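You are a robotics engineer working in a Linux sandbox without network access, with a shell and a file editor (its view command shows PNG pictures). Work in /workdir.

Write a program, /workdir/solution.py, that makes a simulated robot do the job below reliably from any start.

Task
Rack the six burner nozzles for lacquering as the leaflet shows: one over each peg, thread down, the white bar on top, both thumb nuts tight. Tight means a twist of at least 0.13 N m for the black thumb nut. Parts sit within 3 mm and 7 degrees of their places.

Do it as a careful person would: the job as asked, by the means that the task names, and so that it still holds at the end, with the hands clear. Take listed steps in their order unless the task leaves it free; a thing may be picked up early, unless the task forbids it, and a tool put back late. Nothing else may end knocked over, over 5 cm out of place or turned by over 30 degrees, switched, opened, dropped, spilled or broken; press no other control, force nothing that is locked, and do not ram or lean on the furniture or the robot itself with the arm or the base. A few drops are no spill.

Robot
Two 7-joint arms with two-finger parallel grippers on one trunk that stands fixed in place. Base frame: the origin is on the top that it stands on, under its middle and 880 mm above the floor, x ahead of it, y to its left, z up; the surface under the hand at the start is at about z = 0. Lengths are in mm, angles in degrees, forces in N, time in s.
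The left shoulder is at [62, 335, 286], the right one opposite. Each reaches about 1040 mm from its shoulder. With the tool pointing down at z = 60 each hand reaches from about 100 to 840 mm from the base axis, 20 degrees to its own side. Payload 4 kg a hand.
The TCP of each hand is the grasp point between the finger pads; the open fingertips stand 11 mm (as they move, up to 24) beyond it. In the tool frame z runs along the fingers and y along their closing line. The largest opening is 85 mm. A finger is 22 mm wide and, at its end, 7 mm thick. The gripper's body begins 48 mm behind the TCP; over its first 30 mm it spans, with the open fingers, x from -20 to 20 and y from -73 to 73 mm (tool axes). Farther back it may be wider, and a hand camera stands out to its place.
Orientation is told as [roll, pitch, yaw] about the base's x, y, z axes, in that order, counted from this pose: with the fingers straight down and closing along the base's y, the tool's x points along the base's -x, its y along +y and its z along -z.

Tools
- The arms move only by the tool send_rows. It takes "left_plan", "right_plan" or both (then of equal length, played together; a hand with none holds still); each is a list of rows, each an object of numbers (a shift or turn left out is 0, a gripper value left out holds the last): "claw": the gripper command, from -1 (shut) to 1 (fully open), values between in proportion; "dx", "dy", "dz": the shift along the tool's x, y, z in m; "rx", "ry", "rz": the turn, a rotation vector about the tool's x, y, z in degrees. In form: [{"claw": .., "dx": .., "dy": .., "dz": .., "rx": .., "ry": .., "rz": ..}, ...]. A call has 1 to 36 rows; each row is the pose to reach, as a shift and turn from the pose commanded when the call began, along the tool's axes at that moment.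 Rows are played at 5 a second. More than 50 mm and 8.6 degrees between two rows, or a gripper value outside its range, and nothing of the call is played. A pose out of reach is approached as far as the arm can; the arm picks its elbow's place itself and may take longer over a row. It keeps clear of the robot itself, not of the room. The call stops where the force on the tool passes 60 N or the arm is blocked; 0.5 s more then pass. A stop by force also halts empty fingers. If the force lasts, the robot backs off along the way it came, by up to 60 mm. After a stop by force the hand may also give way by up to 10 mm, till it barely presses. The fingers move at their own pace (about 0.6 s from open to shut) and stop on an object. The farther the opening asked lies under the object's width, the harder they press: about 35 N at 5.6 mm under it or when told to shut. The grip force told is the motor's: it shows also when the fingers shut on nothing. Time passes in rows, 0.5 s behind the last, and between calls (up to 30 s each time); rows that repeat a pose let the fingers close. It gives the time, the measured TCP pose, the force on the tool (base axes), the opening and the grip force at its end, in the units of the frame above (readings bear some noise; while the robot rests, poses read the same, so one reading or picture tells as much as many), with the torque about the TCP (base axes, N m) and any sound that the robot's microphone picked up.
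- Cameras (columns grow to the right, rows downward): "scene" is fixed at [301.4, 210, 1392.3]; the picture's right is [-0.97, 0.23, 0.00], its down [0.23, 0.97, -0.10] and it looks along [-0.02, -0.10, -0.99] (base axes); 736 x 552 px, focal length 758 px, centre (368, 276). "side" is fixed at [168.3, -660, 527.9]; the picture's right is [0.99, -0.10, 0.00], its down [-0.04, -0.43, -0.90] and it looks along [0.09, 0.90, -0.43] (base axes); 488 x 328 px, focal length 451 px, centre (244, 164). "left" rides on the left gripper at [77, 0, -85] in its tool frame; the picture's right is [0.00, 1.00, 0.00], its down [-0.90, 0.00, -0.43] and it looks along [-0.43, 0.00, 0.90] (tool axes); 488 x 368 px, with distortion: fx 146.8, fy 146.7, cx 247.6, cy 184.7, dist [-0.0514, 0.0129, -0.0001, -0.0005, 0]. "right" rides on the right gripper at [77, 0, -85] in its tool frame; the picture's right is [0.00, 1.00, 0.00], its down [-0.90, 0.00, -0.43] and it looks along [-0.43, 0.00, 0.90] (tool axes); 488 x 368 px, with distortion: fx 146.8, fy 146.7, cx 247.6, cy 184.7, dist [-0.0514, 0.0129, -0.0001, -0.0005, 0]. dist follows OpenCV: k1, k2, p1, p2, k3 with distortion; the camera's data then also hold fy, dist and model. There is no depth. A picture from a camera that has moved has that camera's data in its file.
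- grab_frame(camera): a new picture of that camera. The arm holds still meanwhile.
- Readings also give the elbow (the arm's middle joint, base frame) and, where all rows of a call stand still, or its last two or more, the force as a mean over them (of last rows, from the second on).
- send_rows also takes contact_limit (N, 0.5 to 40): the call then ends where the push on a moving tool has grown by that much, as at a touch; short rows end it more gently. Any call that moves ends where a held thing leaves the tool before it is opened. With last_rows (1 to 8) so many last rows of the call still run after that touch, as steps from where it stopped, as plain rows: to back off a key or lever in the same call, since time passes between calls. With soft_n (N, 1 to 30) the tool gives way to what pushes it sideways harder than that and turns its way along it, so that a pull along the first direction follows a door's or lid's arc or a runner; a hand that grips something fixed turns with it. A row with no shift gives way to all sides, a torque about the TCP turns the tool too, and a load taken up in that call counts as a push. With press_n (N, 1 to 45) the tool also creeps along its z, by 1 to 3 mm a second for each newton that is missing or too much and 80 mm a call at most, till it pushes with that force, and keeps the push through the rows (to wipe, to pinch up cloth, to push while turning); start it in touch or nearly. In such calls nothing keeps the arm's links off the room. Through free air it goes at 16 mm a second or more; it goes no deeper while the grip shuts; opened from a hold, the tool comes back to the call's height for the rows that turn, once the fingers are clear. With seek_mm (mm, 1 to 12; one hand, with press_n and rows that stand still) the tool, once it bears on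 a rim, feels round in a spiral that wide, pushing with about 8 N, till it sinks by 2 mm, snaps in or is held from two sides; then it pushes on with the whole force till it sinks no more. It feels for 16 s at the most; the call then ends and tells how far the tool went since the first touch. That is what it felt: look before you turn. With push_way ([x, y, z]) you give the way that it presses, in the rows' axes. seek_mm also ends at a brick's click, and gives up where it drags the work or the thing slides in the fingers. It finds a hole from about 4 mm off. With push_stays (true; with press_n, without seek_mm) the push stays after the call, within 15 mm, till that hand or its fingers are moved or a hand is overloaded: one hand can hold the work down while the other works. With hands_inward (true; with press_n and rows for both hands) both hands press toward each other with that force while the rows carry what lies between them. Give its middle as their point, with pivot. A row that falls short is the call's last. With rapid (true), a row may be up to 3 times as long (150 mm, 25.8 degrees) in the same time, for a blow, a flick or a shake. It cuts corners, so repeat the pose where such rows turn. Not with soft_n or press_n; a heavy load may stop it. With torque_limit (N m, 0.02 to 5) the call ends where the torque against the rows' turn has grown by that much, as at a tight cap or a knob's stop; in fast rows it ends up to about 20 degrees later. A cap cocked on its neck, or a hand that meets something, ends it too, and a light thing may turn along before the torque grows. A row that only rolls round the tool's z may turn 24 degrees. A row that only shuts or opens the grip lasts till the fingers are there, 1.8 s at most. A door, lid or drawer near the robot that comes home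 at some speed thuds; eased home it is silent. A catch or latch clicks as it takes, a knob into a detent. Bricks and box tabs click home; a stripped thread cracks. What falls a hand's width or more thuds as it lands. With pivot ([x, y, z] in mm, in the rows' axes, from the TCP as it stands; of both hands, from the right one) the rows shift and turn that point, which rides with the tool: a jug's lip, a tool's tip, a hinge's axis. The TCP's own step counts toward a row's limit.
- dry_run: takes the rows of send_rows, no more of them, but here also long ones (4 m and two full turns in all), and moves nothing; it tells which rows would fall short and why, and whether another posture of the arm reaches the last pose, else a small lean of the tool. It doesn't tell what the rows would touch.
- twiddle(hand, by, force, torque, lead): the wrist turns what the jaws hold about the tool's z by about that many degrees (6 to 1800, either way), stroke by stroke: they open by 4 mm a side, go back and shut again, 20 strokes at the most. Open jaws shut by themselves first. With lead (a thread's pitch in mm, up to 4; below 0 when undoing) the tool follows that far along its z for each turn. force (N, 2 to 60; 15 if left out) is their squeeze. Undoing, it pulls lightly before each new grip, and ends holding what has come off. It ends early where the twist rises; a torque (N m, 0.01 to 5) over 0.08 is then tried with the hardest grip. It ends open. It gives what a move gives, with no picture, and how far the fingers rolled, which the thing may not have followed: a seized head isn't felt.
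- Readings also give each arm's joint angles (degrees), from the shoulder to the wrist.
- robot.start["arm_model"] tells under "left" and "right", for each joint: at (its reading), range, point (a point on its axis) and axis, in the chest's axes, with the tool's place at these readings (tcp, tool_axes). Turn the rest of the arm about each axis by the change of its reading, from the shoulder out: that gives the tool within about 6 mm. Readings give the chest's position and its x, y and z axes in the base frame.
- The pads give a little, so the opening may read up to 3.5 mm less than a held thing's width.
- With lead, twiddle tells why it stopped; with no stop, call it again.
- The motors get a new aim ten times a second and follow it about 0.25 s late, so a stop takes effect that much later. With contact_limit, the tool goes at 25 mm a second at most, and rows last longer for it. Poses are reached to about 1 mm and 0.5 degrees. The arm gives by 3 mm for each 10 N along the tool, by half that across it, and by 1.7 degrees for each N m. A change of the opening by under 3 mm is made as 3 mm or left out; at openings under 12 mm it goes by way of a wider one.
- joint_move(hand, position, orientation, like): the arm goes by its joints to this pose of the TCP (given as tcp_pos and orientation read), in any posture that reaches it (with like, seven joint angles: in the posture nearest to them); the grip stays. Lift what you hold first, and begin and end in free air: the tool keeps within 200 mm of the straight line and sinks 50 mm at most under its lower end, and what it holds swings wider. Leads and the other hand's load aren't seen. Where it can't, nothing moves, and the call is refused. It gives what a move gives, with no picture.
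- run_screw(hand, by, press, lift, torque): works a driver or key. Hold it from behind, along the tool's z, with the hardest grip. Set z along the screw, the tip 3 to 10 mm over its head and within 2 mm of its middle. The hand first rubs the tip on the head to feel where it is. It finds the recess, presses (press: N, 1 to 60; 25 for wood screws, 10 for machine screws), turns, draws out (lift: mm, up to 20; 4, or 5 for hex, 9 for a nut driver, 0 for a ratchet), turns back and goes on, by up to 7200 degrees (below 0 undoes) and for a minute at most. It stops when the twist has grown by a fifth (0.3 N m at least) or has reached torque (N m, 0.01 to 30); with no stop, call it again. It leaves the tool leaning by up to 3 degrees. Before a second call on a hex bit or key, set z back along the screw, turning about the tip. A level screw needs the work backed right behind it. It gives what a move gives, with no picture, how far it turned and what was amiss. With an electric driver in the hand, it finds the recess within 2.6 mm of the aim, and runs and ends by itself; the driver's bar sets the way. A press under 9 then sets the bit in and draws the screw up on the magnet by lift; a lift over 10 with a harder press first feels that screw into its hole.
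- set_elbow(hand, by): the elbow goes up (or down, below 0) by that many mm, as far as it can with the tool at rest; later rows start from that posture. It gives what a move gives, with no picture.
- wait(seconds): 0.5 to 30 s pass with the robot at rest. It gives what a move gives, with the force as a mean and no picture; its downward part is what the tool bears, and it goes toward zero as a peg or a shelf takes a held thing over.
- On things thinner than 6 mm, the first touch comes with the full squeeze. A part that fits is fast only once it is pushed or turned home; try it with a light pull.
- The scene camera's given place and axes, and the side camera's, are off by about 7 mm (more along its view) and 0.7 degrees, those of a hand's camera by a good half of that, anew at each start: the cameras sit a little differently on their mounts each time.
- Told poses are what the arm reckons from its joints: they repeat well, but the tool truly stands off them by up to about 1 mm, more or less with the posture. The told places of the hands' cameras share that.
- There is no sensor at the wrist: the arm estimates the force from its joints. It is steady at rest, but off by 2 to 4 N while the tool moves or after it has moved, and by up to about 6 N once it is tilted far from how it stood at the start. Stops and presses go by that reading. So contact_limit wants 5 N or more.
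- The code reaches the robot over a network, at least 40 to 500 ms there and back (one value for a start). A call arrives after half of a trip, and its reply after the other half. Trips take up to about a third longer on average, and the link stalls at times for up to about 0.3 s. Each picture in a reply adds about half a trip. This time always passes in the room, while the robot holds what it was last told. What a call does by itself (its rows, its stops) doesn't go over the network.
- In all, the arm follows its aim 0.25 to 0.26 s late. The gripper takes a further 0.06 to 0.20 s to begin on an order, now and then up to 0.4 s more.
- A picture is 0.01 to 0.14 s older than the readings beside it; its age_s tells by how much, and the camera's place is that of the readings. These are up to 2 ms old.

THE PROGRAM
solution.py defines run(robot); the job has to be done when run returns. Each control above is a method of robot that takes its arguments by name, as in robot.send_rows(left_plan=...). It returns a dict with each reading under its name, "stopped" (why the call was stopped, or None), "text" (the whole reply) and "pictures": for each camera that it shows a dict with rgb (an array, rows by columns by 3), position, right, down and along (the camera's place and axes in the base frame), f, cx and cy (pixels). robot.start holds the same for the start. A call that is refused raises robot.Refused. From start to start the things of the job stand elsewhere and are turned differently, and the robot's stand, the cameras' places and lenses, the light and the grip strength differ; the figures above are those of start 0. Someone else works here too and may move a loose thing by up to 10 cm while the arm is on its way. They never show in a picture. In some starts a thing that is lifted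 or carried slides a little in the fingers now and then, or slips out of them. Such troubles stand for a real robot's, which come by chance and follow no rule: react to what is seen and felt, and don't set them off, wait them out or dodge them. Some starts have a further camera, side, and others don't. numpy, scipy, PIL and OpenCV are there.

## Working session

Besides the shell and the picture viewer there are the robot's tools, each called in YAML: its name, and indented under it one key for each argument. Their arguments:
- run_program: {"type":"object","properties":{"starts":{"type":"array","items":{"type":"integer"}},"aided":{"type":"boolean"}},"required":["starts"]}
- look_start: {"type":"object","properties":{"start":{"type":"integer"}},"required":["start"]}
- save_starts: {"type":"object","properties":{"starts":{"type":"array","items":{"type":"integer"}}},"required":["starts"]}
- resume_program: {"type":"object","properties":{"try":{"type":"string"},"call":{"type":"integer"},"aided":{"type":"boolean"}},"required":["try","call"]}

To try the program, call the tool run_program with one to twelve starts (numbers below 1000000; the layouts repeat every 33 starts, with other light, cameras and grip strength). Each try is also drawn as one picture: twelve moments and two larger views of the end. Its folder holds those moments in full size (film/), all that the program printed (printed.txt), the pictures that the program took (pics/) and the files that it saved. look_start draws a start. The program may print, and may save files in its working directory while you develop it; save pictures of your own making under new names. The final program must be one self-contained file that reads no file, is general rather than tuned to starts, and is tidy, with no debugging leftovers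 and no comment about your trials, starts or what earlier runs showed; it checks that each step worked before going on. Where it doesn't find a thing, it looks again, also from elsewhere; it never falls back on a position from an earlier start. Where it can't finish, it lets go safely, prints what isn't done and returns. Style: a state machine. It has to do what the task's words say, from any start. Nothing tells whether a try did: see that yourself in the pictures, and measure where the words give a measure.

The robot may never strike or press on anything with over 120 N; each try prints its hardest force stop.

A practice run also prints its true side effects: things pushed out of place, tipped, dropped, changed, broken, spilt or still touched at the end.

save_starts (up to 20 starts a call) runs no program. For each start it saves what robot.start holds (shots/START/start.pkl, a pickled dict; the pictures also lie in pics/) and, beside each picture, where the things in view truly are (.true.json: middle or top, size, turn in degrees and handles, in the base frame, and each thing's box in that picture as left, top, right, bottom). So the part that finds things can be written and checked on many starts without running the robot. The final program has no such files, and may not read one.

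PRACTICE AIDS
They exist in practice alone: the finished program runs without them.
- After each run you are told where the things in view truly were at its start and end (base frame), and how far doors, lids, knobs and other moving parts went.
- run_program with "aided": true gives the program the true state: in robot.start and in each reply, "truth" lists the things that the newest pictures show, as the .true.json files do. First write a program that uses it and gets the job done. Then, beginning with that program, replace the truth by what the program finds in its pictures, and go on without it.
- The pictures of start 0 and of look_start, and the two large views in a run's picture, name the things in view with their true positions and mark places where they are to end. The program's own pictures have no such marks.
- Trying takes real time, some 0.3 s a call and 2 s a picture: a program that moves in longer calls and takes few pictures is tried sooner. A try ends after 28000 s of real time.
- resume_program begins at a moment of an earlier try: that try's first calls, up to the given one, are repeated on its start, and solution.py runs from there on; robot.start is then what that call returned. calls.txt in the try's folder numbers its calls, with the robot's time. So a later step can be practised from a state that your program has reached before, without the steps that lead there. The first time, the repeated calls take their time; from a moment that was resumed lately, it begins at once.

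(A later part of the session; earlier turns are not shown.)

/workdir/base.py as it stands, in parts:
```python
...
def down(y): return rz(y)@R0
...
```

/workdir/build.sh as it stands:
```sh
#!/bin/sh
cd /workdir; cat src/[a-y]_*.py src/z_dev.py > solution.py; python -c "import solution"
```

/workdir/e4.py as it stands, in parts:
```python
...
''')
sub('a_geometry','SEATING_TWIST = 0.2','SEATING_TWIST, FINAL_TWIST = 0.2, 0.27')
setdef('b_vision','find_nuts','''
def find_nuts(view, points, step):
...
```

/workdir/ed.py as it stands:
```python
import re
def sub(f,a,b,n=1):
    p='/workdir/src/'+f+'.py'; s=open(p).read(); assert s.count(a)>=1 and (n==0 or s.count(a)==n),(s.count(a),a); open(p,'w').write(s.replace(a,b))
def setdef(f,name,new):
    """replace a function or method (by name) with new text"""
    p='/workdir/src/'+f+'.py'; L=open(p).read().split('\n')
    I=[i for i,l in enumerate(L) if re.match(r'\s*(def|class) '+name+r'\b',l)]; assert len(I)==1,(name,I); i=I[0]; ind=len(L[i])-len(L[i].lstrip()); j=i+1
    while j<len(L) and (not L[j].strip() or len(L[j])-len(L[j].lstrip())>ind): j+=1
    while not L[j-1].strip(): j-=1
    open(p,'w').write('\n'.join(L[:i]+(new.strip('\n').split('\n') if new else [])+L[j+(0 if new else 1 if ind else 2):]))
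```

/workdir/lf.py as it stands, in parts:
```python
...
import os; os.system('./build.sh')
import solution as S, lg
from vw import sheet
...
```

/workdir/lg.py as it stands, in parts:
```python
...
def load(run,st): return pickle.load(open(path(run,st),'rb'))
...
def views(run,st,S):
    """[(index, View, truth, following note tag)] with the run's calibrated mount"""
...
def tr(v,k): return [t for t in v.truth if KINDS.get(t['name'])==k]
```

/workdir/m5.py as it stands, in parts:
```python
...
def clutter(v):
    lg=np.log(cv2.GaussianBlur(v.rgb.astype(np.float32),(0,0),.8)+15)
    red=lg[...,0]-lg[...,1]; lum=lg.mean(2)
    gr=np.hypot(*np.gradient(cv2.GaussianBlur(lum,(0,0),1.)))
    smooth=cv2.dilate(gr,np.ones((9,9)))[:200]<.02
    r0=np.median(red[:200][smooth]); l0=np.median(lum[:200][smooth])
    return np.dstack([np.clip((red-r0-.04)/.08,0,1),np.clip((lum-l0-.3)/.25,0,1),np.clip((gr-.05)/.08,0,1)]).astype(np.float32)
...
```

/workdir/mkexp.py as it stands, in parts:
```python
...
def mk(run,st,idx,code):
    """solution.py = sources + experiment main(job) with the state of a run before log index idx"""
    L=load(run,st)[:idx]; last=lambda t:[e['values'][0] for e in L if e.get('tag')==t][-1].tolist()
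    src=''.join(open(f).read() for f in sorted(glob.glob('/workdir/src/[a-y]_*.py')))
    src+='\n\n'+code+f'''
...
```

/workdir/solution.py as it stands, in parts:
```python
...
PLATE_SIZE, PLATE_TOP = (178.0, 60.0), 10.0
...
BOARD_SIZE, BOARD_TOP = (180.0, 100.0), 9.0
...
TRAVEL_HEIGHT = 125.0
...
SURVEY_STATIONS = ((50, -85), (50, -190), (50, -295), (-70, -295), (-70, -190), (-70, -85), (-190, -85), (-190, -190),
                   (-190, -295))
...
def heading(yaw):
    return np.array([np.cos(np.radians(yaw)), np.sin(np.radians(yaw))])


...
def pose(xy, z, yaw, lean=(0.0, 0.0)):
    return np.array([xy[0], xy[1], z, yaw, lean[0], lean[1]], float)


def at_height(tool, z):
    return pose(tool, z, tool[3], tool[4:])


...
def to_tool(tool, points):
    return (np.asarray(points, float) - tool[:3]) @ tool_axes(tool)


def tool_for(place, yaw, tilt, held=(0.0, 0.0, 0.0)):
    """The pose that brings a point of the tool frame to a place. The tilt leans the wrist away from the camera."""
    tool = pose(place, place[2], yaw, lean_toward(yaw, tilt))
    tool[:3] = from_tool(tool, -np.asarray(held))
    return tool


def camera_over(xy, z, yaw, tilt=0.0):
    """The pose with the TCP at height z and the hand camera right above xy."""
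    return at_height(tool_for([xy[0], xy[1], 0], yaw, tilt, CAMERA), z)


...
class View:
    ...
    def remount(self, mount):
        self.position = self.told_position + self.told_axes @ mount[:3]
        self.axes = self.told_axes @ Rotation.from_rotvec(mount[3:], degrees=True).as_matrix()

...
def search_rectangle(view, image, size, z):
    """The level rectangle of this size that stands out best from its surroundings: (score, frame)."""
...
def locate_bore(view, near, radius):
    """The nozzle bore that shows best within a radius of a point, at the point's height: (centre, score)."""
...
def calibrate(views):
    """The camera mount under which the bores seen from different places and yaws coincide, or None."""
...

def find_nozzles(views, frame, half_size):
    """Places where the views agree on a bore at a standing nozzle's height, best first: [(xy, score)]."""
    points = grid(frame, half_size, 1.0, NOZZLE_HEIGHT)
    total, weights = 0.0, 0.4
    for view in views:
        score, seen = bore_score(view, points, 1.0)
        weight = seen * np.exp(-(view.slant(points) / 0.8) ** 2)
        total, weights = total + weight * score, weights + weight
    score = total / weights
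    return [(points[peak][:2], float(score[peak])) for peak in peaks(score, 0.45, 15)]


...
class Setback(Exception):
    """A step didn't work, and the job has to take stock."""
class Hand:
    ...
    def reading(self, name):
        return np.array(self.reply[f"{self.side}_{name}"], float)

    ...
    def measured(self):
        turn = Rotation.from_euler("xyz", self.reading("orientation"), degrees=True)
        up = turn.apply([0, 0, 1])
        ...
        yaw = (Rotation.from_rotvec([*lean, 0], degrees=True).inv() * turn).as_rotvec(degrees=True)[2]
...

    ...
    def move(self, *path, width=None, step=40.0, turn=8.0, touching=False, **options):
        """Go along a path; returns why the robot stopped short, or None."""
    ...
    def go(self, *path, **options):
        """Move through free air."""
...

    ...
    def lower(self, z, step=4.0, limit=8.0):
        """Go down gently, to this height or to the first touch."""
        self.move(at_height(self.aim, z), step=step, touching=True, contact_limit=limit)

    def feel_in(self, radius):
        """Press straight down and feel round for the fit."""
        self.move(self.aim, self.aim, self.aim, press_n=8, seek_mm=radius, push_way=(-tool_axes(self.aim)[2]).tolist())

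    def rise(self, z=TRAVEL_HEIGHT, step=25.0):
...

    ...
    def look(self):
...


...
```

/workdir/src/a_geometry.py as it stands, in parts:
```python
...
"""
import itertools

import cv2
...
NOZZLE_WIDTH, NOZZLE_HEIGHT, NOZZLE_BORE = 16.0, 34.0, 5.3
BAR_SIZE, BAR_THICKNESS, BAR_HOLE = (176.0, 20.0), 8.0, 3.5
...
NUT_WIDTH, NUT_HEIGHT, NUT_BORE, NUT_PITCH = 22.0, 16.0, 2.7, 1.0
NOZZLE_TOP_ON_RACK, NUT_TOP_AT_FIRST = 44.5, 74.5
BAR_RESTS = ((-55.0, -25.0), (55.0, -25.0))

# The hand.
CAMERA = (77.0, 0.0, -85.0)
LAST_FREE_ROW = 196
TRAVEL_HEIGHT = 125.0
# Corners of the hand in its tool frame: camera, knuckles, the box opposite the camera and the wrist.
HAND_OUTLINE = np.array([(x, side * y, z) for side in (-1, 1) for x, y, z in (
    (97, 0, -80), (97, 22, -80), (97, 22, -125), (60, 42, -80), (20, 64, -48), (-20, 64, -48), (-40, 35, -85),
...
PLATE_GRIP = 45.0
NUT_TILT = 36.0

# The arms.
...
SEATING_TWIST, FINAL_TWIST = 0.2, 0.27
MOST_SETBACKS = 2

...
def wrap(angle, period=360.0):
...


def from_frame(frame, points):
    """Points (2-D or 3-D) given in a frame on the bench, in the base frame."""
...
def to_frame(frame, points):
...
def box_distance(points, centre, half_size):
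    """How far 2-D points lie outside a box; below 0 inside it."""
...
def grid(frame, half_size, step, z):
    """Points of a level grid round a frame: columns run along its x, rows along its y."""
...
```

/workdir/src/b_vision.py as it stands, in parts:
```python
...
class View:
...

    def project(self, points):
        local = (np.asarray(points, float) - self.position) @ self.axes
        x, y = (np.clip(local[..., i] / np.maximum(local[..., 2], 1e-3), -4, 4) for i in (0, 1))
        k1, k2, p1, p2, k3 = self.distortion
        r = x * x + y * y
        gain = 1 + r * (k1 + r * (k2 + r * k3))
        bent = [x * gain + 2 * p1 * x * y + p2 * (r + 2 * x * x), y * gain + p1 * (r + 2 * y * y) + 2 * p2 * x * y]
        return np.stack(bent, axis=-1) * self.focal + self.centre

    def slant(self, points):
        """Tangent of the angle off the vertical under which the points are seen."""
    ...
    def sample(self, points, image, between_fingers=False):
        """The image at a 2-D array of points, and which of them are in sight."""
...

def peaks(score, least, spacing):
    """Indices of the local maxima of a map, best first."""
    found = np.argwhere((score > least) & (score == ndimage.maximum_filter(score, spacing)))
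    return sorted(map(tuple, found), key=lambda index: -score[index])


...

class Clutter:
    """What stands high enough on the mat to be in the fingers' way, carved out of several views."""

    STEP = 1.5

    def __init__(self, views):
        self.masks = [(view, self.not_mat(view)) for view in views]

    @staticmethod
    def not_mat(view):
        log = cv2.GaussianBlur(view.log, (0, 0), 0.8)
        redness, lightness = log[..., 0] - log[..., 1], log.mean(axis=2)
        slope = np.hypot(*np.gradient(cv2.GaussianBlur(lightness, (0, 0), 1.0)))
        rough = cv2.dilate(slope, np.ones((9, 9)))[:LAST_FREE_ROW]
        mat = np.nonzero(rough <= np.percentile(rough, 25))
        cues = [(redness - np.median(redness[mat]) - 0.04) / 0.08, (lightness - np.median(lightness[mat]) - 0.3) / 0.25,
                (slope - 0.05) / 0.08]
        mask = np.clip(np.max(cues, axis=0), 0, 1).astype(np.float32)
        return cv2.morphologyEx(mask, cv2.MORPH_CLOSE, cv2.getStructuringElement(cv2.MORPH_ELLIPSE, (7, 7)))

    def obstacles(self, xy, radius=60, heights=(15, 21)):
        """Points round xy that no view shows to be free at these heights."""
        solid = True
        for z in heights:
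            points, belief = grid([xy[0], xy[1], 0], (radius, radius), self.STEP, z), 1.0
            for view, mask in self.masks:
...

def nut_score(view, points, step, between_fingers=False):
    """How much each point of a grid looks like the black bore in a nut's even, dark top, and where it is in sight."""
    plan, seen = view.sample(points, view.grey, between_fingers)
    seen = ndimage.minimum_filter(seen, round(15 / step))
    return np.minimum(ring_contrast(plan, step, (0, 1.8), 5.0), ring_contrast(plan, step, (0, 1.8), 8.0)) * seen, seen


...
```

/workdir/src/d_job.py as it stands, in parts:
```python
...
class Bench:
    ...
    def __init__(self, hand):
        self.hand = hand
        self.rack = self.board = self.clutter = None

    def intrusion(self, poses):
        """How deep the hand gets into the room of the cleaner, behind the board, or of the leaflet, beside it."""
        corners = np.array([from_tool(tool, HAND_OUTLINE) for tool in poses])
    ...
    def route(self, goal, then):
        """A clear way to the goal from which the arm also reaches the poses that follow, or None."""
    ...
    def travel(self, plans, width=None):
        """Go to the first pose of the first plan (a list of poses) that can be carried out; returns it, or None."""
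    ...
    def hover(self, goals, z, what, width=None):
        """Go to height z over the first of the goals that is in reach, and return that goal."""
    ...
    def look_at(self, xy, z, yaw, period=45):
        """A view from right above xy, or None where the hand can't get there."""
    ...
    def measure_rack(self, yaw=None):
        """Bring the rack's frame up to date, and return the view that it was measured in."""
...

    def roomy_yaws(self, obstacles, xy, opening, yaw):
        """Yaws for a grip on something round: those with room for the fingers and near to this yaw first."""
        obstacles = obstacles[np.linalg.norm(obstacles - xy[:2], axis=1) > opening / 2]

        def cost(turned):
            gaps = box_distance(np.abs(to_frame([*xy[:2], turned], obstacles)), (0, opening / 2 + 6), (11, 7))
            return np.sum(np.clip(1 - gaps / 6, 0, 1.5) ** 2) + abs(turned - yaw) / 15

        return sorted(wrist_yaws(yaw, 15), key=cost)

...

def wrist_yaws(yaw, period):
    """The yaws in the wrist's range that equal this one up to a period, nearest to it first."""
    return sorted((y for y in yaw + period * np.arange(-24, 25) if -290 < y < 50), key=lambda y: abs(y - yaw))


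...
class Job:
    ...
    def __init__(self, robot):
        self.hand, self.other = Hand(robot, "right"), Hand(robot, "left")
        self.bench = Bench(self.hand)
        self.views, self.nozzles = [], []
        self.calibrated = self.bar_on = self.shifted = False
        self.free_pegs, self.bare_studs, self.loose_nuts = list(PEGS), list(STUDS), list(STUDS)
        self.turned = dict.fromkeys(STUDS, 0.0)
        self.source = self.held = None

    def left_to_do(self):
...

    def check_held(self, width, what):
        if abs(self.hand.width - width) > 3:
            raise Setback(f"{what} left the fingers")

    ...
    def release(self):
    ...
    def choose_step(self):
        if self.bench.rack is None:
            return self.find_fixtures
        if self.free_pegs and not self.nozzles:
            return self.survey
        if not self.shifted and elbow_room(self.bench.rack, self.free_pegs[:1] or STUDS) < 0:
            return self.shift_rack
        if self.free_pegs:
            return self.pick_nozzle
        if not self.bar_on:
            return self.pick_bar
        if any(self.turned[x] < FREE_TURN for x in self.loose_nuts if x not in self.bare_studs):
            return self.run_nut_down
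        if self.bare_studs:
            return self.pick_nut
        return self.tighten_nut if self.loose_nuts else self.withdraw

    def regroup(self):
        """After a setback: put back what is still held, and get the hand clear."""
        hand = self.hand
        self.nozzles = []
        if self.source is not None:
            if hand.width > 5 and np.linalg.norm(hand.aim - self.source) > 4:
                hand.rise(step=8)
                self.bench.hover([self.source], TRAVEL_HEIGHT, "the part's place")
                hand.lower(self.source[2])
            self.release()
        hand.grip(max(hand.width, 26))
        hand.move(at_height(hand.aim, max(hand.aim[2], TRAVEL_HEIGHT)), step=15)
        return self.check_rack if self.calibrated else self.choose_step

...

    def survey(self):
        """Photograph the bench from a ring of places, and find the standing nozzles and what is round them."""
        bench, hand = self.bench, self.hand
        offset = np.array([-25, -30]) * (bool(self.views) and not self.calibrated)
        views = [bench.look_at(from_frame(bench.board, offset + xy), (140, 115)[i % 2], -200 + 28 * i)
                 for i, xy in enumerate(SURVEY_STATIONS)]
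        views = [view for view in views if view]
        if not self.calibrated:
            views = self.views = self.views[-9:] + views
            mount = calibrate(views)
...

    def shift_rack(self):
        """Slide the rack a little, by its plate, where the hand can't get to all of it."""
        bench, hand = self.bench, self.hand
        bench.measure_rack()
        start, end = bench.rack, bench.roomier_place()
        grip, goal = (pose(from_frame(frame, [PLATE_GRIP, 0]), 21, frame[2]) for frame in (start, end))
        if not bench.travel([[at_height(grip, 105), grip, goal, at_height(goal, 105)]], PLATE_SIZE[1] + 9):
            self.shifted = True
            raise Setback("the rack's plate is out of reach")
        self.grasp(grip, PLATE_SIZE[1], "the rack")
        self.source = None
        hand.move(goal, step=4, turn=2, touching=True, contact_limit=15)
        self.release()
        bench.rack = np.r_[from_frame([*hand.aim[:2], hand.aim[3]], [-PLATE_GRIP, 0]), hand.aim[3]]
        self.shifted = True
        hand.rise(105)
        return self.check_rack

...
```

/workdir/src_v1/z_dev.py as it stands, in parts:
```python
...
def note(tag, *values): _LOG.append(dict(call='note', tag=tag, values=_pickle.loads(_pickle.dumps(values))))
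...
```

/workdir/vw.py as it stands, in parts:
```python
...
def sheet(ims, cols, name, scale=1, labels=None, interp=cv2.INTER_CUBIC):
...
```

View /workdir/v/a.png

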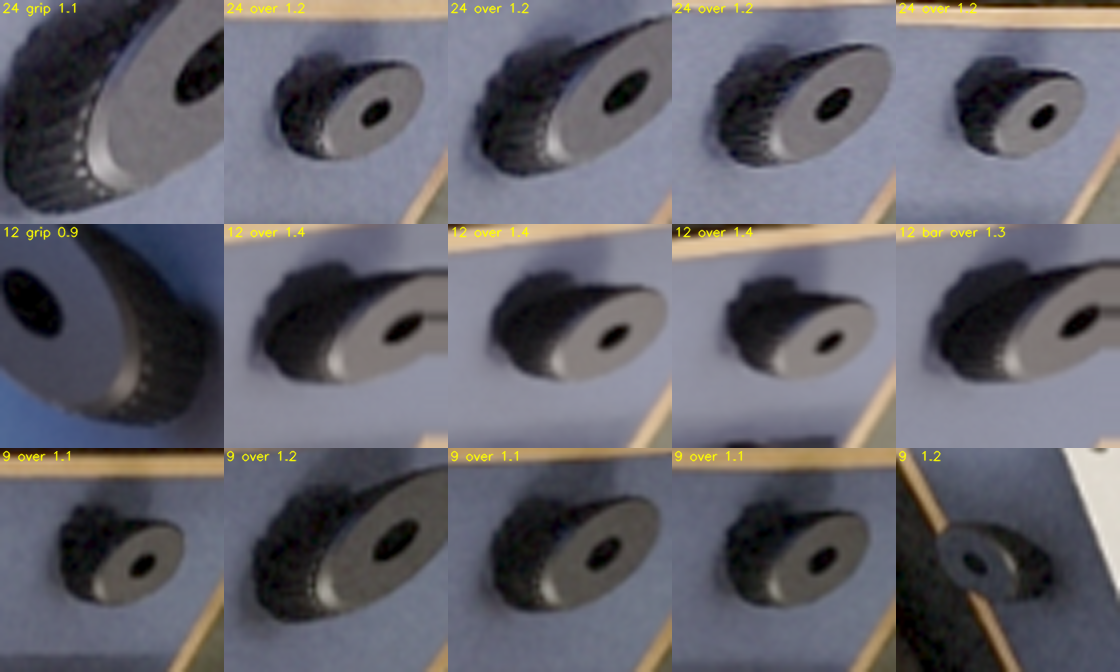

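```bash
cd /workdir && cp -r src src_v2 && cat > p1.py <<'E'
from ed import *
sub('a_geometry','import itertools\n','import collections\nimport functools\nimport itertools\n')
sub('a_geometry','BAR_RESTS = ((-55.0, -25.0), (55.0, -25.0))\n','''BAR_RESTS = ((-55.0, -25.0), (55.0, -25.0))
Part = collections.namedtuple("Part", "name length width")
NOZZLE, BAR, NUT = Part("nozzle", NOZZLE_HEIGHT, NOZZLE_WIDTH), Part("bar", *BAR_SIZE), Part("nut", NUT_HEIGHT, NUT_WIDTH)
''')
sub('a_geometry','TRAVEL_HEIGHT = 125.0\n','TRAVEL_HEIGHT = 125.0\nFINGER_TIP, FINGER_CORNER = (0.0, 0.0, 24.0), (-11.0, 0.0, 24.0)\n')
sub('a_geometry','NUT_TILT = 36.0\n','NUT_TILT, TUMBLE_TILT = 36.0, 50.0\n')
sub('a_geometry','MOST_SETBACKS = 2','MOST_SETBACKS = 12')
setdef('b_vision','Clutter','''
class Clutter:
    """What stands high enough on the mat to be in the fingers' way, carved out of several views."""

    def __init__(self, views):
        self.views = views

    def obstacles(self, xy, radius=60, heights=(15, 21), step=1.5):
        """Points round xy that no view shows to be free at these heights."""
        solid = True
        for z in heights:
            points, belief = grid([xy[0], xy[1], 0], (radius, radius), step, z), 1.0
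            for view in self.views:
                taken, seen = view.sample(points, view.not_mat)
                belief = belief * np.where(seen & (view.slant(points) < 1.1), 0.25 + 0.75 * taken, 1)
            solid = solid & (belief > 0.3)
        return points[solid][:, :2]
''')
sub('b_vision','''    def project(self, points):''','''    @functools.cached_property
    def slope(self):
        return np.hypot(*np.gradient(cv2.GaussianBlur(self.lightness, (0, 0), 1.3)))

    @functools.cached_property
    def tone(self):
        """The log colour over that of the mat, which is the smoothest thing in the picture."""
        log = cv2.GaussianBlur(self.log, (0, 0), 0.8)
        rough = cv2.dilate(self.slope, np.ones((9, 9)))[:LAST_FREE_ROW]
        return log - np.median(log[np.nonzero(rough <= np.percentile(rough, 25))], axis=0)

    @functools.cached_property
    def not_mat(self):
        mask = np.max([ramp(self.tone[..., 0] - self.tone[..., 1], 0.04, 0.12), ramp(self.tone.mean(axis=2), 0.3, 0.55),
                       ramp(self.slope, 0.05, 0.13)], axis=0)
        return cv2.morphologyEx(mask, cv2.MORPH_CLOSE, cv2.getStructuringElement(cv2.MORPH_ELLIPSE, (7, 7)))

    @property
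    def whiteness(self):
        return ramp(self.tone.mean(axis=2), 0.35, 0.6) * ramp(self.tone[..., 0] - self.tone[..., 2], 0.2, 0.05)

    def project(self, points):''')
sub('b_vision','''def peaks(score''','''def ramp(values, zero, one):
    return np.clip((values - zero) / (one - zero), 0, 1)


def peaks(score''')
sub('b_vision','''def nut_score(''','''def newness(pairs, points, white):
    """How much each point of a grid shows a white, or else a darker, thing that the first view of each pair lacks."""
    total, weights = 0.0, 0.1
    for old, new in pairs:
        (was, seen), (now, still_seen) = old.sample(points, old.tone), new.sample(points, new.tone)
        seen &= still_seen
        if seen.any():
            now = now - np.median((now - was)[seen], axis=0)
            change = np.maximum(now - cv2.dilate(was, None), cv2.erode(was, None) - now).max(axis=2)
            thing = new.sample(points, new.whiteness if white else new.not_mat * (1 - new.whiteness))[0]
            weight = seen * np.exp(-(new.slant(points) / 0.8) ** 2)
            total, weights = total + weight * thing * ramp(change, 0.04, 0.16), weights + weight
    return total / weights


def find_patch(plan, step, size, allowed):
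    """The box of this size that best covers a patch of a plan: (score, index of its middle, turn from the plan's x)."""
    offsets, best = grid([0, 0, 0], [max(size) / 2 + 12] * 2, step, 0)[..., :2], (-1.0, (0, 0), 0)
    for yaw in np.arange(0, 180, 180 / max(size)):
        gap = box_distance(to_frame([0, 0, yaw], offsets), 0, np.divide(size, 2))
        inside, border = ramp(gap, 2, -2), ramp(gap, 0, 3) * ramp(gap, 8, 5)
        score = cv2.filter2D(plan, -1, inside / inside.sum() - 0.7 * border / border.sum()) * allowed
        best = max(best, (float(score.max()), np.unravel_index(score.argmax(), score.shape), yaw))
    return best


def nut_score(''')
E
python p1.py && ./build.sh && cat > r2.py <<'E'
import lg, solution as S, numpy as np, cv2, vw, time
ims=[]
for run,st in ((18,29),(21,9),(21,21),(21,28)):
    V=lg.views(run,st,S); L=lg.load(run,st)
    k=[i for i,v in enumerate(V) if v.tag=='agreement'][0]
    R=V[k-8:k+1]+[V[k+2]]; N=V[-10:]
    board=[e['values'][0] for e in L if e.get('tag')=='board'][0]; rack=N[-1].note[0]
    t=[t for v in N for t in lg.tr(v,'nz') if t['tilt']>5][0]
    t0=time.time()
    P=S.grid([*S.from_frame(board,[-110,-150]),0],(300,300),1.5,8)
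    n=S.newness(zip(R,N),P,False)
    ok=S.box_distance(S.to_frame(rack,P[...,:2]),0,(70,12))>0
    s,i,y=S.find_patch(n,1.5,(34,16),ok)
    s2,i2,_=S.find_patch(n,1.5,(34,16),ok&(np.linalg.norm(P-P[i],axis=2)>30))
    print(st,round(s,2),P[i]-t['centre'],S.wrap(y-t['yaw']-90,180),'next',round(s2,2),S.to_frame(rack,P[i2]),time.time()-t0)
    ims.append(255*n)
vw.sheet(ims,4,'a',0.8)
E
python r2.py
```

```text
29 0.66 [-1.36 -2.72  0.  ] -2.176470588235304 next 0.35 [ 122.24 -138.73    8.  ] 1.2097115516662598
9 0.62 [-0.7 -1.3  0. ] 4.4117647058823195 next 0.28 [ 34.39 -12.62   8.  ] 1.0468366146087646
21 0.67 [-0.62 -0.77  0.  ] 1.2352941176470722 next 0.27 [298.37 135.75   8.  ] 1.1042790412902832
28 0.53 [-0.62 -0.82  0.  ] 5.529411764705884 next 0.28 [ 131.32 -184.12    8.  ] 1.073767900466919
```

View /workdir/v/a.png

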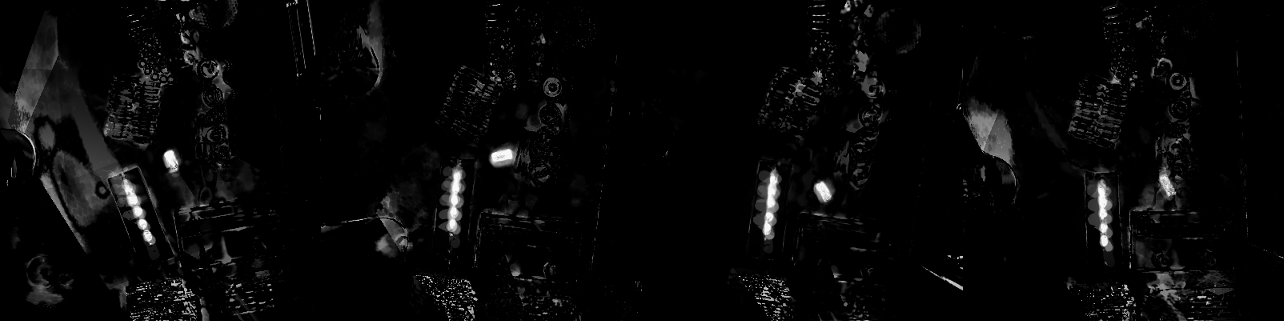

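```bash
cd /workdir && cat > p2.py <<'E'
from ed import *
sub('b_vision','total, weights = 0.0, 0.1\n','total, weights = 0.0, 0.05\n')
sub('c_hand','''    def feel_in(self''','''    def touch_down(self, z):
        """Go down until the fingers, or what they hold, touch what is expected at about this height."""
        self.go(at_height(self.aim, min(self.aim[2], z + 60)))
        if not self.lower(z + 12, 5):
            self.lower(z - 5, 1.5, 6)

    def feel_in(self''')
sub('c_hand','''        """Go down gently, to this height or to the first touch."""
        self.move(''','''        """Go down gently, to this height or to the first touch; returns why it stopped short, or None."""
        return self.move(''')
sub('d_job','''        self.rack = self.board = self.clutter = None
''','''        self.rack = self.board = self.clutter = None
        self.first_views, self.pairs = [], []
        self.calibrated = False
''')
sub('d_job','''    def roomy_yaws(self''','''    def first_survey(self):
        """Photograph the bench from a ring of places, and calibrate the camera on the nozzles' bores."""
        offset = np.array([-25, -30]) * (len(self.first_views) // 7 % 2)
        views = [self.look_at(from_frame(self.board, offset + xy), (140, 115)[i % 2], -200 + 28 * i)
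                 for i, xy in enumerate(SURVEY_STATIONS)]
        self.first_views = self.first_views[-9:] + [view for view in views if view]
        mount = calibrate(self.first_views)
        if mount is None:
            raise Setback("too few nozzles were seen to calibrate the camera")
        note("mount", mount)
        self.hand.mount, self.calibrated = mount, True
        for view in self.first_views:
            view.remount(mount)
        view = self.look_at(from_frame(self.board, [0, -25]), TRAVEL_HEIGHT, self.board[2] - 90)
        if view:
            score, frame = search_rectangle(view, view.blueness, BOARD_SIZE, BOARD_TOP)
            self.board = frame if score > 0.5 else self.board
            note("board", self.board, score)
            self.first_views.append(view)
        self.first_views.append(self.measure_rack())

    def survey(self):
        """Photograph the bench, each time from the same places, and return the views."""
        if self.calibrated:
            self.pairs = [(view, self.hand.look()) for view in self.first_views if self.travel([[view.tool]])]
            note("pairs", len(self.pairs))
        else:
            self.first_survey()
            self.pairs = [(view, view) for view in self.first_views]
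        self.clutter = Clutter([view for _, view in self.pairs])
        return self.clutter.views

    def low_obstacles(self, xy, radius, step):
        """Points round xy where anything stands on the mat, the rack and the parts board included."""
        blocks = [grid(frame, np.divide(size, 2) + rim, step, 0).reshape(-1, 3)[:, :2]
                  for frame, size, rim in ((self.rack, PLATE_SIZE, 0), (self.board, BOARD_SIZE, 6))]
        return np.concatenate([self.clutter.obstacles(xy, radius, (3, 7), step), *blocks])

    def stray_grips(self, frame, part):
        """Upright grips on a part that lies along a frame, those with the most room first: [(pose, width)]."""
        obstacles = self.low_obstacles(frame, 70, 1.5)
        obstacles = obstacles[box_distance(to_frame(frame, obstacles), 0, (part.length / 2, part.width / 2)) > 2]
        grips = []
        for turn, width, shifts in ((0, part.width, part.length / 4), (90, part.length, part.width / 3)):
            for yaw, shift in itertools.product(wrist_yaws(frame[2] + turn, 180), (0, -shifts, shifts)):
                grip = tool_for([*frame[:2] + shift * heading(yaw), 0], yaw, 0, FINGER_TIP)
                cost = crowding(obstacles, [*grip[:2], yaw], width + 12) + abs(shift) + turn / 10 + abs(yaw + 110) / 60
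                grips += [(cost, grip, width)] if width < 60 else []
        note("stray grips", sorted((cost, grip[3] - frame[2], width) for cost, grip, width in grips)[:4])
        return [entry[1:] for entry in sorted(grips, key=lambda entry: entry[0])]

    def find_clearing(self):
        """A frame on the bare mat with room for the hand to lean far over along its x."""
        middle = from_frame(self.board, (-150, -190))
        obstacles = self.low_obstacles(middle, 380, 5.0)

        def cost(frame):
            gaps = box_distance(to_frame(frame, obstacles), (55, 0), (105, 50))
            return np.sum(ramp(gaps, 20, -20) ** 2) + np.linalg.norm(frame[:2] - middle) / 40

        spots = grid([*middle, self.board[2]], (200, 125), 25, 0).reshape(-1, 3)
        frames = sorted((np.r_[spot[:2], yaw] for spot in spots for yaw in range(-270, 50, 30)), key=cost)
        for frame in frames[:40]:
            poses = [camera_over(frame, TRAVEL_HEIGHT, frame[2]), *tumble_path(frame)]
            if len(wrist_yaws(frame[2], 180)) == 2 and self.route(poses[0], poses[1:]):
                note("clearing", frame, cost(frame), cost(frames[0]), to_frame(self.board, frame[:2]))
                return frame
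        raise Setback("there is no room to stand a part up")

    def roomy_yaws(self''')
setdef('d_job','roomy_yaws','''
    def roomy_yaws(self, obstacles, xy, opening, yaw):
        """Yaws for a grip on something round: those with room for the fingers and near to this yaw first."""
        obstacles = obstacles[np.linalg.norm(obstacles - xy[:2], axis=1) > opening / 2]
        return sorted(wrist_yaws(yaw, 15), key=lambda y: crowding(obstacles, [*xy[:2], y], opening) + abs(y - yaw) / 15)
''')
sub('d_job','''def wrist_yaws(yaw''','''def crowding(obstacles, frame, opening):
    """How much the obstacles are in the way of open fingers that come down on a frame."""
    gaps = box_distance(np.abs(to_frame(frame, obstacles)), (0, opening / 2 + 6), (11, 7))
    return np.sum(np.clip(1 - gaps / 6, 0, 1.5) ** 2)


def tumble_path(foot):
    """The poses that take a part which reaches from a frame along its x, and stand it there on that end.

    The hand leans along the part as it grips, turns half round in the air and leans the same way as it sets it down.
    """
    yaws = wrist_yaws(foot[2], 180)
    grip = tool_for(from_frame(foot, [18, 0, 1]), yaws[0], TUMBLE_TILT, FINGER_CORNER)
    goal = tool_for([*foot[:2], 0], yaws[-1], TUMBLE_TILT - 90, to_tool(grip, [*foot[:2], 9]))
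    return [at_height(grip, 95), grip, at_height(grip, 95), at_height(goal, 95), goal]


def wrist_yaws(yaw''')
sub('d_job','''        self.views, self.nozzles = [], []
        self.calibrated = self.bar_on = self.shifted = False
''','''        self.nozzles, self.misses = [], []
        self.bar_on = self.shifted = False
''')
sub('d_job','''        self.source = self.held = None
''','''        self.source = self.held = self.opening = None
        self.stray = self.lying = self.clearing = None
''')
sub('d_job','if self.calibrated else self.choose_step','if self.bench.calibrated else self.choose_step')
p='/workdir/src/d_job.py'; s=open(p).read()
a=s.index('    def survey(self):\n        """Photograph the bench from a ring of places, and find'); b=s.index('    def shift_rack')
s=s[:a]+'''    def find_nozzles(self):
        bench = self.bench
        found = find_bores(bench.survey(), [*from_frame(bench.board, [-90, -170]), bench.board[2]], (280, 250))
        note("nozzles", [np.r_[xy, score] for xy, score in found])
        found = [xy for xy, score in found if score > 0.9 and box_distance(to_frame(bench.rack, xy), 0, (85, 8)) > 0]
        self.nozzles = sorted(found[:len(self.free_pegs)], key=lambda xy: np.linalg.norm(xy - bench.rack[:2]))
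        self.stray = NOZZLE
        return self.choose_step if self.nozzles else self.find_stray

    def find_stray(self):
        """Find a part that has fallen, by what has changed since the first survey."""
        bench, part = self.bench, self.stray
        points = grid([*from_frame(bench.board, [-110, -150]), 0], (300, 300), 1.5, part.width / 2)
        allowed = 1.0 * (box_distance(to_frame(bench.rack, points[..., :2]), 0, (70, 13)) > 0)
        for xy in self.misses:
            allowed[np.linalg.norm(points[..., :2] - xy, axis=2) < 20] *= 0.75
        score, index, yaw = find_patch(newness(bench.pairs, points, part is BAR), 1.5, part[1:], allowed)
        note("stray", part.name, score, points[index], yaw)
        if score < 0.25:
            raise Setback(f"a {part.name} is missing")
        self.lying, self.clearing = np.r_[points[index][:2], yaw], bench.find_clearing()
        self.misses.append(self.lying[:2])
        return self.fetch_stray

    def fetch_stray(self):
        """Take the fallen part as it lies, and lay it along the clearing."""
        bench, hand = self.bench, self.hand
        for grip, width in bench.stray_grips(self.lying, self.stray):
            if bench.travel([[at_height(grip, 110), grip]], width + 12):
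                break
        else:
            raise Setback(f"a fallen {self.stray.name} is out of reach")
        self.grasp_low(grip)
        hand.rise(110)
        xy = from_frame(self.clearing, to_frame(self.lying, grip[:2]))
        yaw = self.clearing[2] + grip[3] - self.lying[2]
        goals = [pose(xy, grip[2], turned) for turned in wrist_yaws(yaw, 360) + wrist_yaws(yaw, 180)]
        self.set_down(bench.hover(goals, 110, "the clearing"))
        return self.inspect_stray

    def inspect_stray(self):
        """See from close by whether the part in the clearing stands, and else which way its top points."""
        part, clearing = self.stray, self.clearing
        view = self.bench.look_at(clearing, 70, clearing[2], 360)
        if view is None:
            raise Setback("the clearing is out of reach")
        points = grid([*clearing[:2], 0], (65, 65), 1.0, part.width / 2)
        plan, seen = view.sample(points, view.not_mat)
        score, index, yaw = find_patch(plan * seen, 1.0, part[1:], np.linalg.norm(points[..., :2] - clearing[:2], axis=2) < 45)
        top, upright = locate_bore(view, np.r_[points[index][:2], part.length], 12)
        self.lying = toward_lip(view, np.r_[points[index][:2], yaw])
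        note("inspect", score, upright, self.lying - clearing)
        if upright > 0.9:
            self.nozzles = [top[:2]]
            self.hand.rise(105)
            return self.choose_step
        if score < 0.2:
            raise Setback(f"the {part.name} has left the clearing")
        self.lying[2] = clearing[2] + wrap(self.lying[2] - clearing[2])
        self.hand.rise(95)
        return self.tumble_stray if abs(self.lying[2] - clearing[2]) < 18 else self.fetch_stray

    def tumble_stray(self):
        """Turn the part in the clearing up onto its foot."""
        foot = np.r_[from_frame(self.lying, [-self.stray.length / 2, 0]), self.lying[2]]
        path = self.bench.travel([tumble_path(foot)], self.stray.width + 14)
        if path is None:
            raise Setback("the clearing is out of reach")
        self.grasp_low(path[1])
        self.hand.go(*path[2:4], step=20)
        self.set_down(path[4])
        return self.inspect_stray

'''+s[b:]
open(p,'w').write(s)
sub('d_job','            return self.survey\n','            return self.find_nozzles\n')
sub('b_vision','def find_nozzles(','def find_bores(')
sub('d_job','''    def check_held(self''','''    def grasp_low(self, grip):
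        """Grip the fallen part with the fingertips just clear of what it lies on."""
        hand = self.hand
        self.opening = hand.width
        hand.touch_down(grip[2])
        self.source = at_height(grip, hand.measured[2] + 1.5)
        hand.go(at_height(grip, self.source[2] + 3), self.source)
        note("low grip", self.source[2] - grip[2], hand.measured - self.source)
        if hand.grip(0) < 6:
            raise Setback(f"the fingers missed a fallen {self.stray.name}")
        note("low width", hand.width)

    def set_down(self, goal):
        self.hand.touch_down(goal[2])
        note("set down", self.hand.measured - goal, self.hand.reading("force"), self.hand.width)
        self.release()
        self.hand.rise(95, 15)

    def check_held(self''')
sub('b_vision','''def nut_score(''','''def toward_lip(view, frame):
    """A lying nozzle's frame, turned so that its x points to the light lip and away from the dark thread."""
    plan = view.sample(grid(frame, (16, 6), 1.0, 12), view.lightness)[0]
    note("ends", np.median(plan[:, -9:]) - np.median(plan[:, :9]))
    return frame if np.median(plan[:, -9:]) > np.median(plan[:, :9]) else frame + [0, 0, 180]


def nut_score(''')
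E
python p2.py && cat > src/z_dev.py <<'E'


import pickle as _pickle, time as _time, traceback as _tb, random as _random
_LOG = []
_DROPS = {}
_STOP = None
_FUSE = [None]
#CONFIG
def note(tag, *values):
    _LOG.append(dict(call='note', tag=tag, values=_pickle.loads(_pickle.dumps(values))))
    if _DROPS.get(tag) and _DROPS[tag].pop(0): _FUSE[0] = _random.randint(3, 11)
    if tag == _STOP: raise SystemExit
class _Proxy:
    def __init__(s, robot): s._r = robot; s.start = robot.start; s.Refused = robot.Refused
    def __getattr__(s, name):
        def raw(**kw):
            r = getattr(s._r, name)(**kw); e = {k: v for k, v in r.items() if k != 'pictures'}
            e['pictures'] = {c: dict(p, rgb=cv2.imencode('.png', p['rgb'])[1]) for c, p in (r.get('pictures') or {}).items()}
            _LOG.append(dict(e, call=name, kw=kw)); return r
        def call(**kw):
            if name == 'send_rows' and _FUSE[0] is not None and 'right_plan' in kw:
                plan = kw['right_plan']
                if _FUSE[0] < len(plan):
                    k, _FUSE[0] = _FUSE[0], None
                    raw(right_plan=plan[:k] + [dict(r, claw=-0.2) for r in plan[k:k + 3]])
                    note('DROP')
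                    return dict(raw(right_plan=[dict(claw=-1.0)]), stopped='the held thing left the tool (injected)')
                _FUSE[0] -= len(plan)
            return raw(**kw)
        return call
_run = run
def run(robot):
    try: _run(_Proxy(robot))
    except SystemExit: pass
    except Exception: print(_tb.format_exc()[-700:])
    finally: _pickle.dump(_LOG, open('log.pkl', 'wb'))
E
cat > build.sh <<'E'
#!/bin/sh
# ./build.sh ["python config lines"]  e.g. "_DROPS={'grip':[1,0,1]}; _STOP='bar'"
cd /workdir; python - "$1" <<'P'
import sys,glob
s=''.join(open(f).read() for f in sorted(glob.glob('src/[a-z]_*.py')))
open('solution.py','w').write(s.replace('#CONFIG',sys.argv[1]))
P
python -c "import solution"
E
./build.sh "_DROPS={'grip':[0,0,0,1,1,1]}; _STOP='bar'; MOST_SETBACKS=7"
python -m pyflakes solution.py 2>&1 | head
```

```text
python3.13: No module named pyflakes
```

run_program:
  starts: [0,3,7,11]
  aided: true

```text
start 0: the program ran to its end; ended at 638 s after 624 calls; force stops 0; side effects: none; picture: runs/022_start0/film.png
truly, at the start (base frame, mm): steel lacquering rack middle [190.0, 147.0, 33.0], turned -85.0 degrees; burner nozzle middle [362.0, 137.0, 17.0], turned -60.0 degrees; burner nozzle middle [265.0, 98.0, 17.0], turned 28.0 degrees; burner nozzle middle [432.0, 119.0, 17.0], turned 54.0 degrees; burner nozzle middle [188.0, 29.0, 17.0], turned -164.0 degrees; burner nozzle middle [463.0, 72.0, 17.0], turned 91.0 degrees; burner nozzle middle [467.0, -59.0, 17.0], turned 122.0 degrees; white keeper bar middle [344.0, 200.0, 23.0], turned 12.0 degrees; black thumb nut middle [289.0, 242.0, 17.0], turned 102.0 degrees; black thumb nut middle [377.0, 262.0, 17.0], turned 102.0 degrees; cleaner lid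 middle [344.0, 444.0, 223.0], turned -81.0 degrees; ultrasonic cleaner middle [344.0, 444.0, 105.0], turned -81.0 degrees; ultrasonic cleaner plug middle [632.0, 531.0, 170.0], turned -81.0 degrees; air chamber middle [414.0, -20.0, 21.0], turned -26.0 degrees; air chamber middle [405.0, 16.0, 21.0], turned 11.0 degrees; domed cap middle [383.0, -92.0, 26.0], turned -81.0 degrees
truly, at the end (base frame, mm): steel lacquering rack middle [190.0, 147.0, 33.0], turned -85.0 degrees; burner nozzle middle [192.0, 136.0, 28.0], turned -60.0 degrees; burner nozzle middle [195.0, 92.0, 28.0], turned 28.0 degrees; burner nozzle middle [191.0, -130.0, 8.0], turned 32.0 degrees; burner nozzle middle [193.0, 113.0, 28.0], turned -164.0 degrees; burner nozzle middle [236.0, 143.0, 8.0], turned 153.0 degrees; burner nozzle middle [102.0, 26.0, 8.0], turned -60.0 degrees; white keeper bar middle [344.0, 200.0, 23.0], turned 12.0 degrees; black thumb nut middle [289.0, 243.0, 17.0], turned 102.0 degrees; black thumb nut middle [377.0, 262.0, 17.0], turned 102.0 degrees; threaded pipe nipple middle [249.0, -88.0, 6.0], turned -70.0 degrees; threaded pipe nipple middle [258.0, -98.0, 6.0], turned -71.0 degrees; threaded pipe nipple middle [245.0, -76.0, 6.0], turned -71.0 degrees; threaded pipe nipple middle [241.0, -63.0, 6.0], turned -70.0 degrees; threaded pipe nipple middle [233.0, -52.0, 6.0], turned -72.0 degrees; threaded pipe nipple middle [231.0, -39.0, 6.0], turned -72.0 degrees
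truly, parts that move: cleaner timer turns from 0 (shut) to 270 (open) degrees: 0 at the start, 0 to 0 on the way, 0 at the end
place_nozzle: the held thing left the tool (injected)
place_nozzle: the held thing left the tool (injected)
place_nozzle: the held thing left the tool (injected)
fetch_stray: the fingers missed a fallen nozzle
tumble_stray: the clearing is out of reach
tumble_stray: the clearing is out of reach
tumble_stray: the clearing is out of reach
inspect_stray: the clearing is out of reach
Not done: 3 peg(s) without a nozzle, the bar is not on, 2 nut(s) not on, 2 nut(s) not tight

start 3: the program ran to its end; ended at 635 s after 517 calls; force stops 0; side effects: none; picture: runs/022_start3/film.png
truly, at the start (base frame, mm): steel lacquering rack middle [235.0, 73.0, 33.0], turned -87.0 degrees; burner nozzle middle [359.0, 22.0, 17.0], turned 90.0 degrees; burner nozzle middle [502.0, -92.0, 17.0], turned -165.0 degrees; burner nozzle middle [175.0, 63.0, 17.0], turned 62.0 degrees; burner nozzle middle [319.0, -75.0, 17.0], turned 177.0 degrees; burner nozzle middle [400.0, 43.0, 17.0], turned -23.0 degrees; burner nozzle middle [301.0, 18.0, 17.0], turned -146.0 degrees; white keeper bar middle [381.0, 102.0, 23.0], turned 4.0 degrees; black thumb nut middle [332.0, 152.0, 17.0], turned 94.0 degrees; black thumb nut middle [422.0, 159.0, 17.0], turned 94.0 degrees; cleaner lid middle [398.0, 345.0, 223.0], turned -87.0 degrees; ultrasonic cleaner middle [398.0, 345.0, 105.0], turned -87.0 degrees; cleaner timer middle [304.0, 269.0, 61.0], turned to 0.0 degrees (shut 0.0, open 270.0); air chamber middle [414.0, -124.0, 21.0], turned -32.0 degrees; air chamber middle [410.0, -88.0, 21.0], turned 5.0 degrees; air chamber middle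 [415.0, -168.0, 21.0], turned -120.0 degrees
truly, at the end (base frame, mm): steel lacquering rack middle [235.0, 73.0, 33.0], turned -87.0 degrees; burner nozzle middle [236.0, 62.0, 28.0], turned 90.0 degrees; burner nozzle middle [126.0, -112.0, 8.0], turned -178.0 degrees; burner nozzle middle [238.0, 18.0, 28.0], turned 62.0 degrees; burner nozzle middle [291.0, 42.0, 8.0], turned 97.0 degrees; burner nozzle middle [476.0, -28.0, 8.0], turned 47.0 degrees; burner nozzle middle [237.0, 40.0, 28.0], turned -146.0 degrees; white keeper bar middle [381.0, 103.0, 23.0], turned 4.0 degrees; black thumb nut middle [332.0, 152.0, 17.0], turned 94.0 degrees; black thumb nut middle [422.0, 159.0, 17.0], turned 94.0 degrees; threaded pipe nipple middle [215.0, -86.0, 6.0], turned -74.0 degrees; threaded pipe nipple middle [220.0, -97.0, 6.0], turned -74.0 degrees; threaded pipe nipple middle [227.0, -109.0, 6.0], turned -74.0 degrees; threaded pipe nipple middle [256.0, -67.0, 6.0], turned -70.0 degrees; threaded pipe nipple middle [231.0, -123.0, 6.0], turned -78.0 degrees; threaded pipe nipple middle [265.0, -80.0, 6.0], turned -78.0 degrees
truly, parts that move: cleaner timer turns from 0 (shut) to 270 (open) degrees: 0 at the start, 0 to 0 on the way, 0 at the end
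place_nozzle: the held thing left the tool (injected)
place_nozzle: the held thing left the tool (injected)
place_nozzle: the held thing left the tool (injected)
fetch_stray: the clearing is out of reach
fetch_stray: the clearing is out of reach
fetch_stray: the fingers missed a fallen nozzle
fetch_stray: the clearing is out of reach
tumble_stray: the clearing is out of reach
Not done: 3 peg(s) without a nozzle, the bar is not on, 2 nut(s) not on, 2 nut(s) not tight

start 7: the program ran to its end; ended at 1212 s after 943 calls; force stops 0; side effects: none; picture: runs/022_start7/film.png
truly, at the start (base frame, mm): steel lacquering rack middle [230.0, 122.0, 33.0], turned -75.0 degrees; burner nozzle middle [471.0, 138.0, 17.0], turned 105.0 degrees; burner nozzle middle [411.0, 132.0, 17.0], turned -102.0 degrees; burner nozzle middle [349.0, 116.0, 17.0], turned -56.0 degrees; burner nozzle middle [498.0, 17.0, 17.0], turned -173.0 degrees; burner nozzle middle [459.0, 74.0, 17.0], turned 87.0 degrees; burner nozzle middle [489.0, -81.0, 17.0], turned 130.0 degrees; white keeper bar middle [381.0, 188.0, 23.0], turned 7.0 degrees; black thumb nut middle [330.0, 236.0, 17.0], turned 97.0 degrees; black thumb nut middle [420.0, 247.0, 17.0], turned 97.0 degrees; cleaner lid middle [375.0, 425.0, 223.0], turned -83.0 degrees; ultrasonic cleaner plug middle [666.0, 501.0, 170.0], turned -83.0 degrees; ultrasonic cleaner middle [375.0, 425.0, 105.0], turned -83.0 degrees; lid middle [331.0, 626.0, 164.0], turned -83.0 degrees; ultrasonic cleaner cord middle [581.0, 493.0, 30.0]; air chamber middle [422.0, -6.0, 21.0], turned 9.0 degrees
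truly, at the end (base frame, mm): steel lacquering rack middle [230.0, 122.0, 33.0], turned -75.0 degrees; burner nozzle middle [222.0, 154.0, 28.0], turned 104.0 degrees; burner nozzle middle [239.0, 90.0, 28.0], turned -102.0 degrees; burner nozzle middle [245.0, 69.0, 28.0], turned -56.0 degrees; burner nozzle middle [334.0, 73.0, 8.0], turned -62.0 degrees; burner nozzle middle [233.0, 112.0, 28.0], turned 86.0 degrees; burner nozzle middle [227.0, 132.0, 28.0], turned 130.0 degrees; white keeper bar middle [380.0, 194.0, 23.0], turned 1.0 degrees; black thumb nut middle [330.0, 236.0, 17.0], turned 97.0 degrees; black thumb nut middle [420.0, 247.0, 17.0], turned 97.0 degrees; domed cap middle [375.0, 48.0, 15.0], turned -164.0 degrees; air chamber middle [406.0, 73.0, 21.0], turned -75.0 degrees; air chamber middle [411.0, 35.0, 21.0], turned -155.0 degrees; air chamber middle [386.0, 8.0, 15.0], turned -164.0 degrees; air chamber middle [422.0, -6.0, 21.0], turned 9.0 degrees; threaded pipe nipple middle [266.0, 2.0, 6.0], turned -66.0 degrees
truly, parts that move: cleaner timer turns from 0 (shut) to 270 (open) degrees: 0 at the start, 0 to 0 on the way, 0 at the end
place_nozzle: the held thing left the tool (injected)
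place_nozzle: the held thing left the tool (injected)
pick_nozzle: stopped in row 4 (right hand): the held thing left the tool; the commanded pose is now the measured one
check_rack: the held thing left the tool (injected)
fetch_stray: stopped in row 4 (right hand): the held thing left the tool; the commanded pose is now the measured one
tumble_stray: the clearing is out of reach
fetch_stray: stopped in row 1 (right hand): the held thing left the tool; the commanded pose is now the measured one
fetch_stray: stopped in row 4 (right hand): the held thing left the tool; the commanded pose is now the measured one
Not done: 1 peg(s) without a nozzle, the bar is not on, 2 nut(s) not on, 2 nut(s) not tight

start 11: the program ran to its end; ended at 622 s after 760 calls; force stops 0; side effects: nipple was pushed out of place; nipple was pushed out of place; nipple was pushed out of place; picture: runs/022_start11/film.png
truly, at the start (base frame, mm): steel lacquering rack middle [227.0, 139.0, 33.0], turned -76.0 degrees; burner nozzle middle [403.0, 90.0, 17.0], turned -80.0 degrees; burner nozzle middle [470.0, -6.0, 17.0], turned -63.0 degrees; burner nozzle middle [302.0, 98.0, 17.0], turned 135.0 degrees; burner nozzle middle [344.0, 102.0, 17.0], turned 128.0 degrees; burner nozzle middle [367.0, -74.0, 17.0], turned -23.0 degrees; burner nozzle middle [457.0, 54.0, 17.0], turned -127.0 degrees; white keeper bar middle [381.0, 166.0, 23.0], turned 6.0 degrees; black thumb nut middle [331.0, 214.0, 17.0], turned 96.0 degrees; black thumb nut middle [421.0, 223.0, 17.0], turned 96.0 degrees; cleaner lid middle [381.0, 402.0, 223.0], turned -84.0 degrees; ultrasonic cleaner middle [381.0, 402.0, 105.0], turned -84.0 degrees; lid middle [341.0, 604.0, 164.0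], turned -84.0 degrees; ultrasonic cleaner plug middle [674.0, 471.0, 170.0], turned -84.0 degrees; air chamber middle [417.0, -30.0, 21.0], turned 8.0 degrees; air chamber middle [423.0, -66.0, 21.0], turned -29.0 degrees
truly, at the end (base frame, mm): steel lacquering rack middle [227.0, 139.0, 33.0], turned -76.0 degrees; burner nozzle middle [230.0, 128.0, 28.0], turned -80.0 degrees; burner nozzle middle [225.0, 151.0, 28.0], turned 15.0 degrees; burner nozzle middle [241.0, 86.0, 28.0], turned 135.0 degrees; burner nozzle middle [236.0, 107.0, 28.0], turned 128.0 degrees; burner nozzle middle [596.0, -556.0, 8.0], turned 92.0 degrees; burner nozzle middle [267.0, 65.0, 28.0], turned -116.0 degrees; white keeper bar middle [381.0, 166.0, 23.0], turned 6.0 degrees; black thumb nut middle [331.0, 214.0, 17.0], turned 96.0 degrees; black thumb nut middle [421.0, 223.0, 17.0], turned 96.0 degrees; threaded pipe nipple middle [114.0, 36.0, 6.0], turned -148.0 degrees; threaded pipe nipple middle [189.0, 35.0, 6.0], turned -66.0 degrees; threaded pipe nipple middle [228.0, -47.0, 6.0], turned 114.0 degrees; threaded pipe nipple middle [232.0, -59.0, 6.0], turned 114.0 degrees; threaded pipe nipple middle [261.0, -18.0, 6.0], turned -67.0 degrees; threaded pipe nipple middle [234.0, -72.0, 6.0], turned 114.0 degrees
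truly, parts that move: cleaner timer turns from 0 (shut) to 270 (open) degrees: 0 at the start, 0 to 0 on the way, 0 at the end
place_nozzle: the held thing left the tool (injected)
place_nozzle: the held thing left the tool (injected)
place_nozzle: the held thing left the tool (injected)
tumble_stray: the clearing is out of reach
fetch_stray: the fingers missed a fallen nozzle
tumble_stray: the clearing is out of reach
inspect_stray: the clearing is out of reach
inspect_stray: the clearing is out of reach
Not done: 2 peg(s) without a nozzle, the bar is not on, 2 nut(s) not on, 2 nut(s) not tight
```

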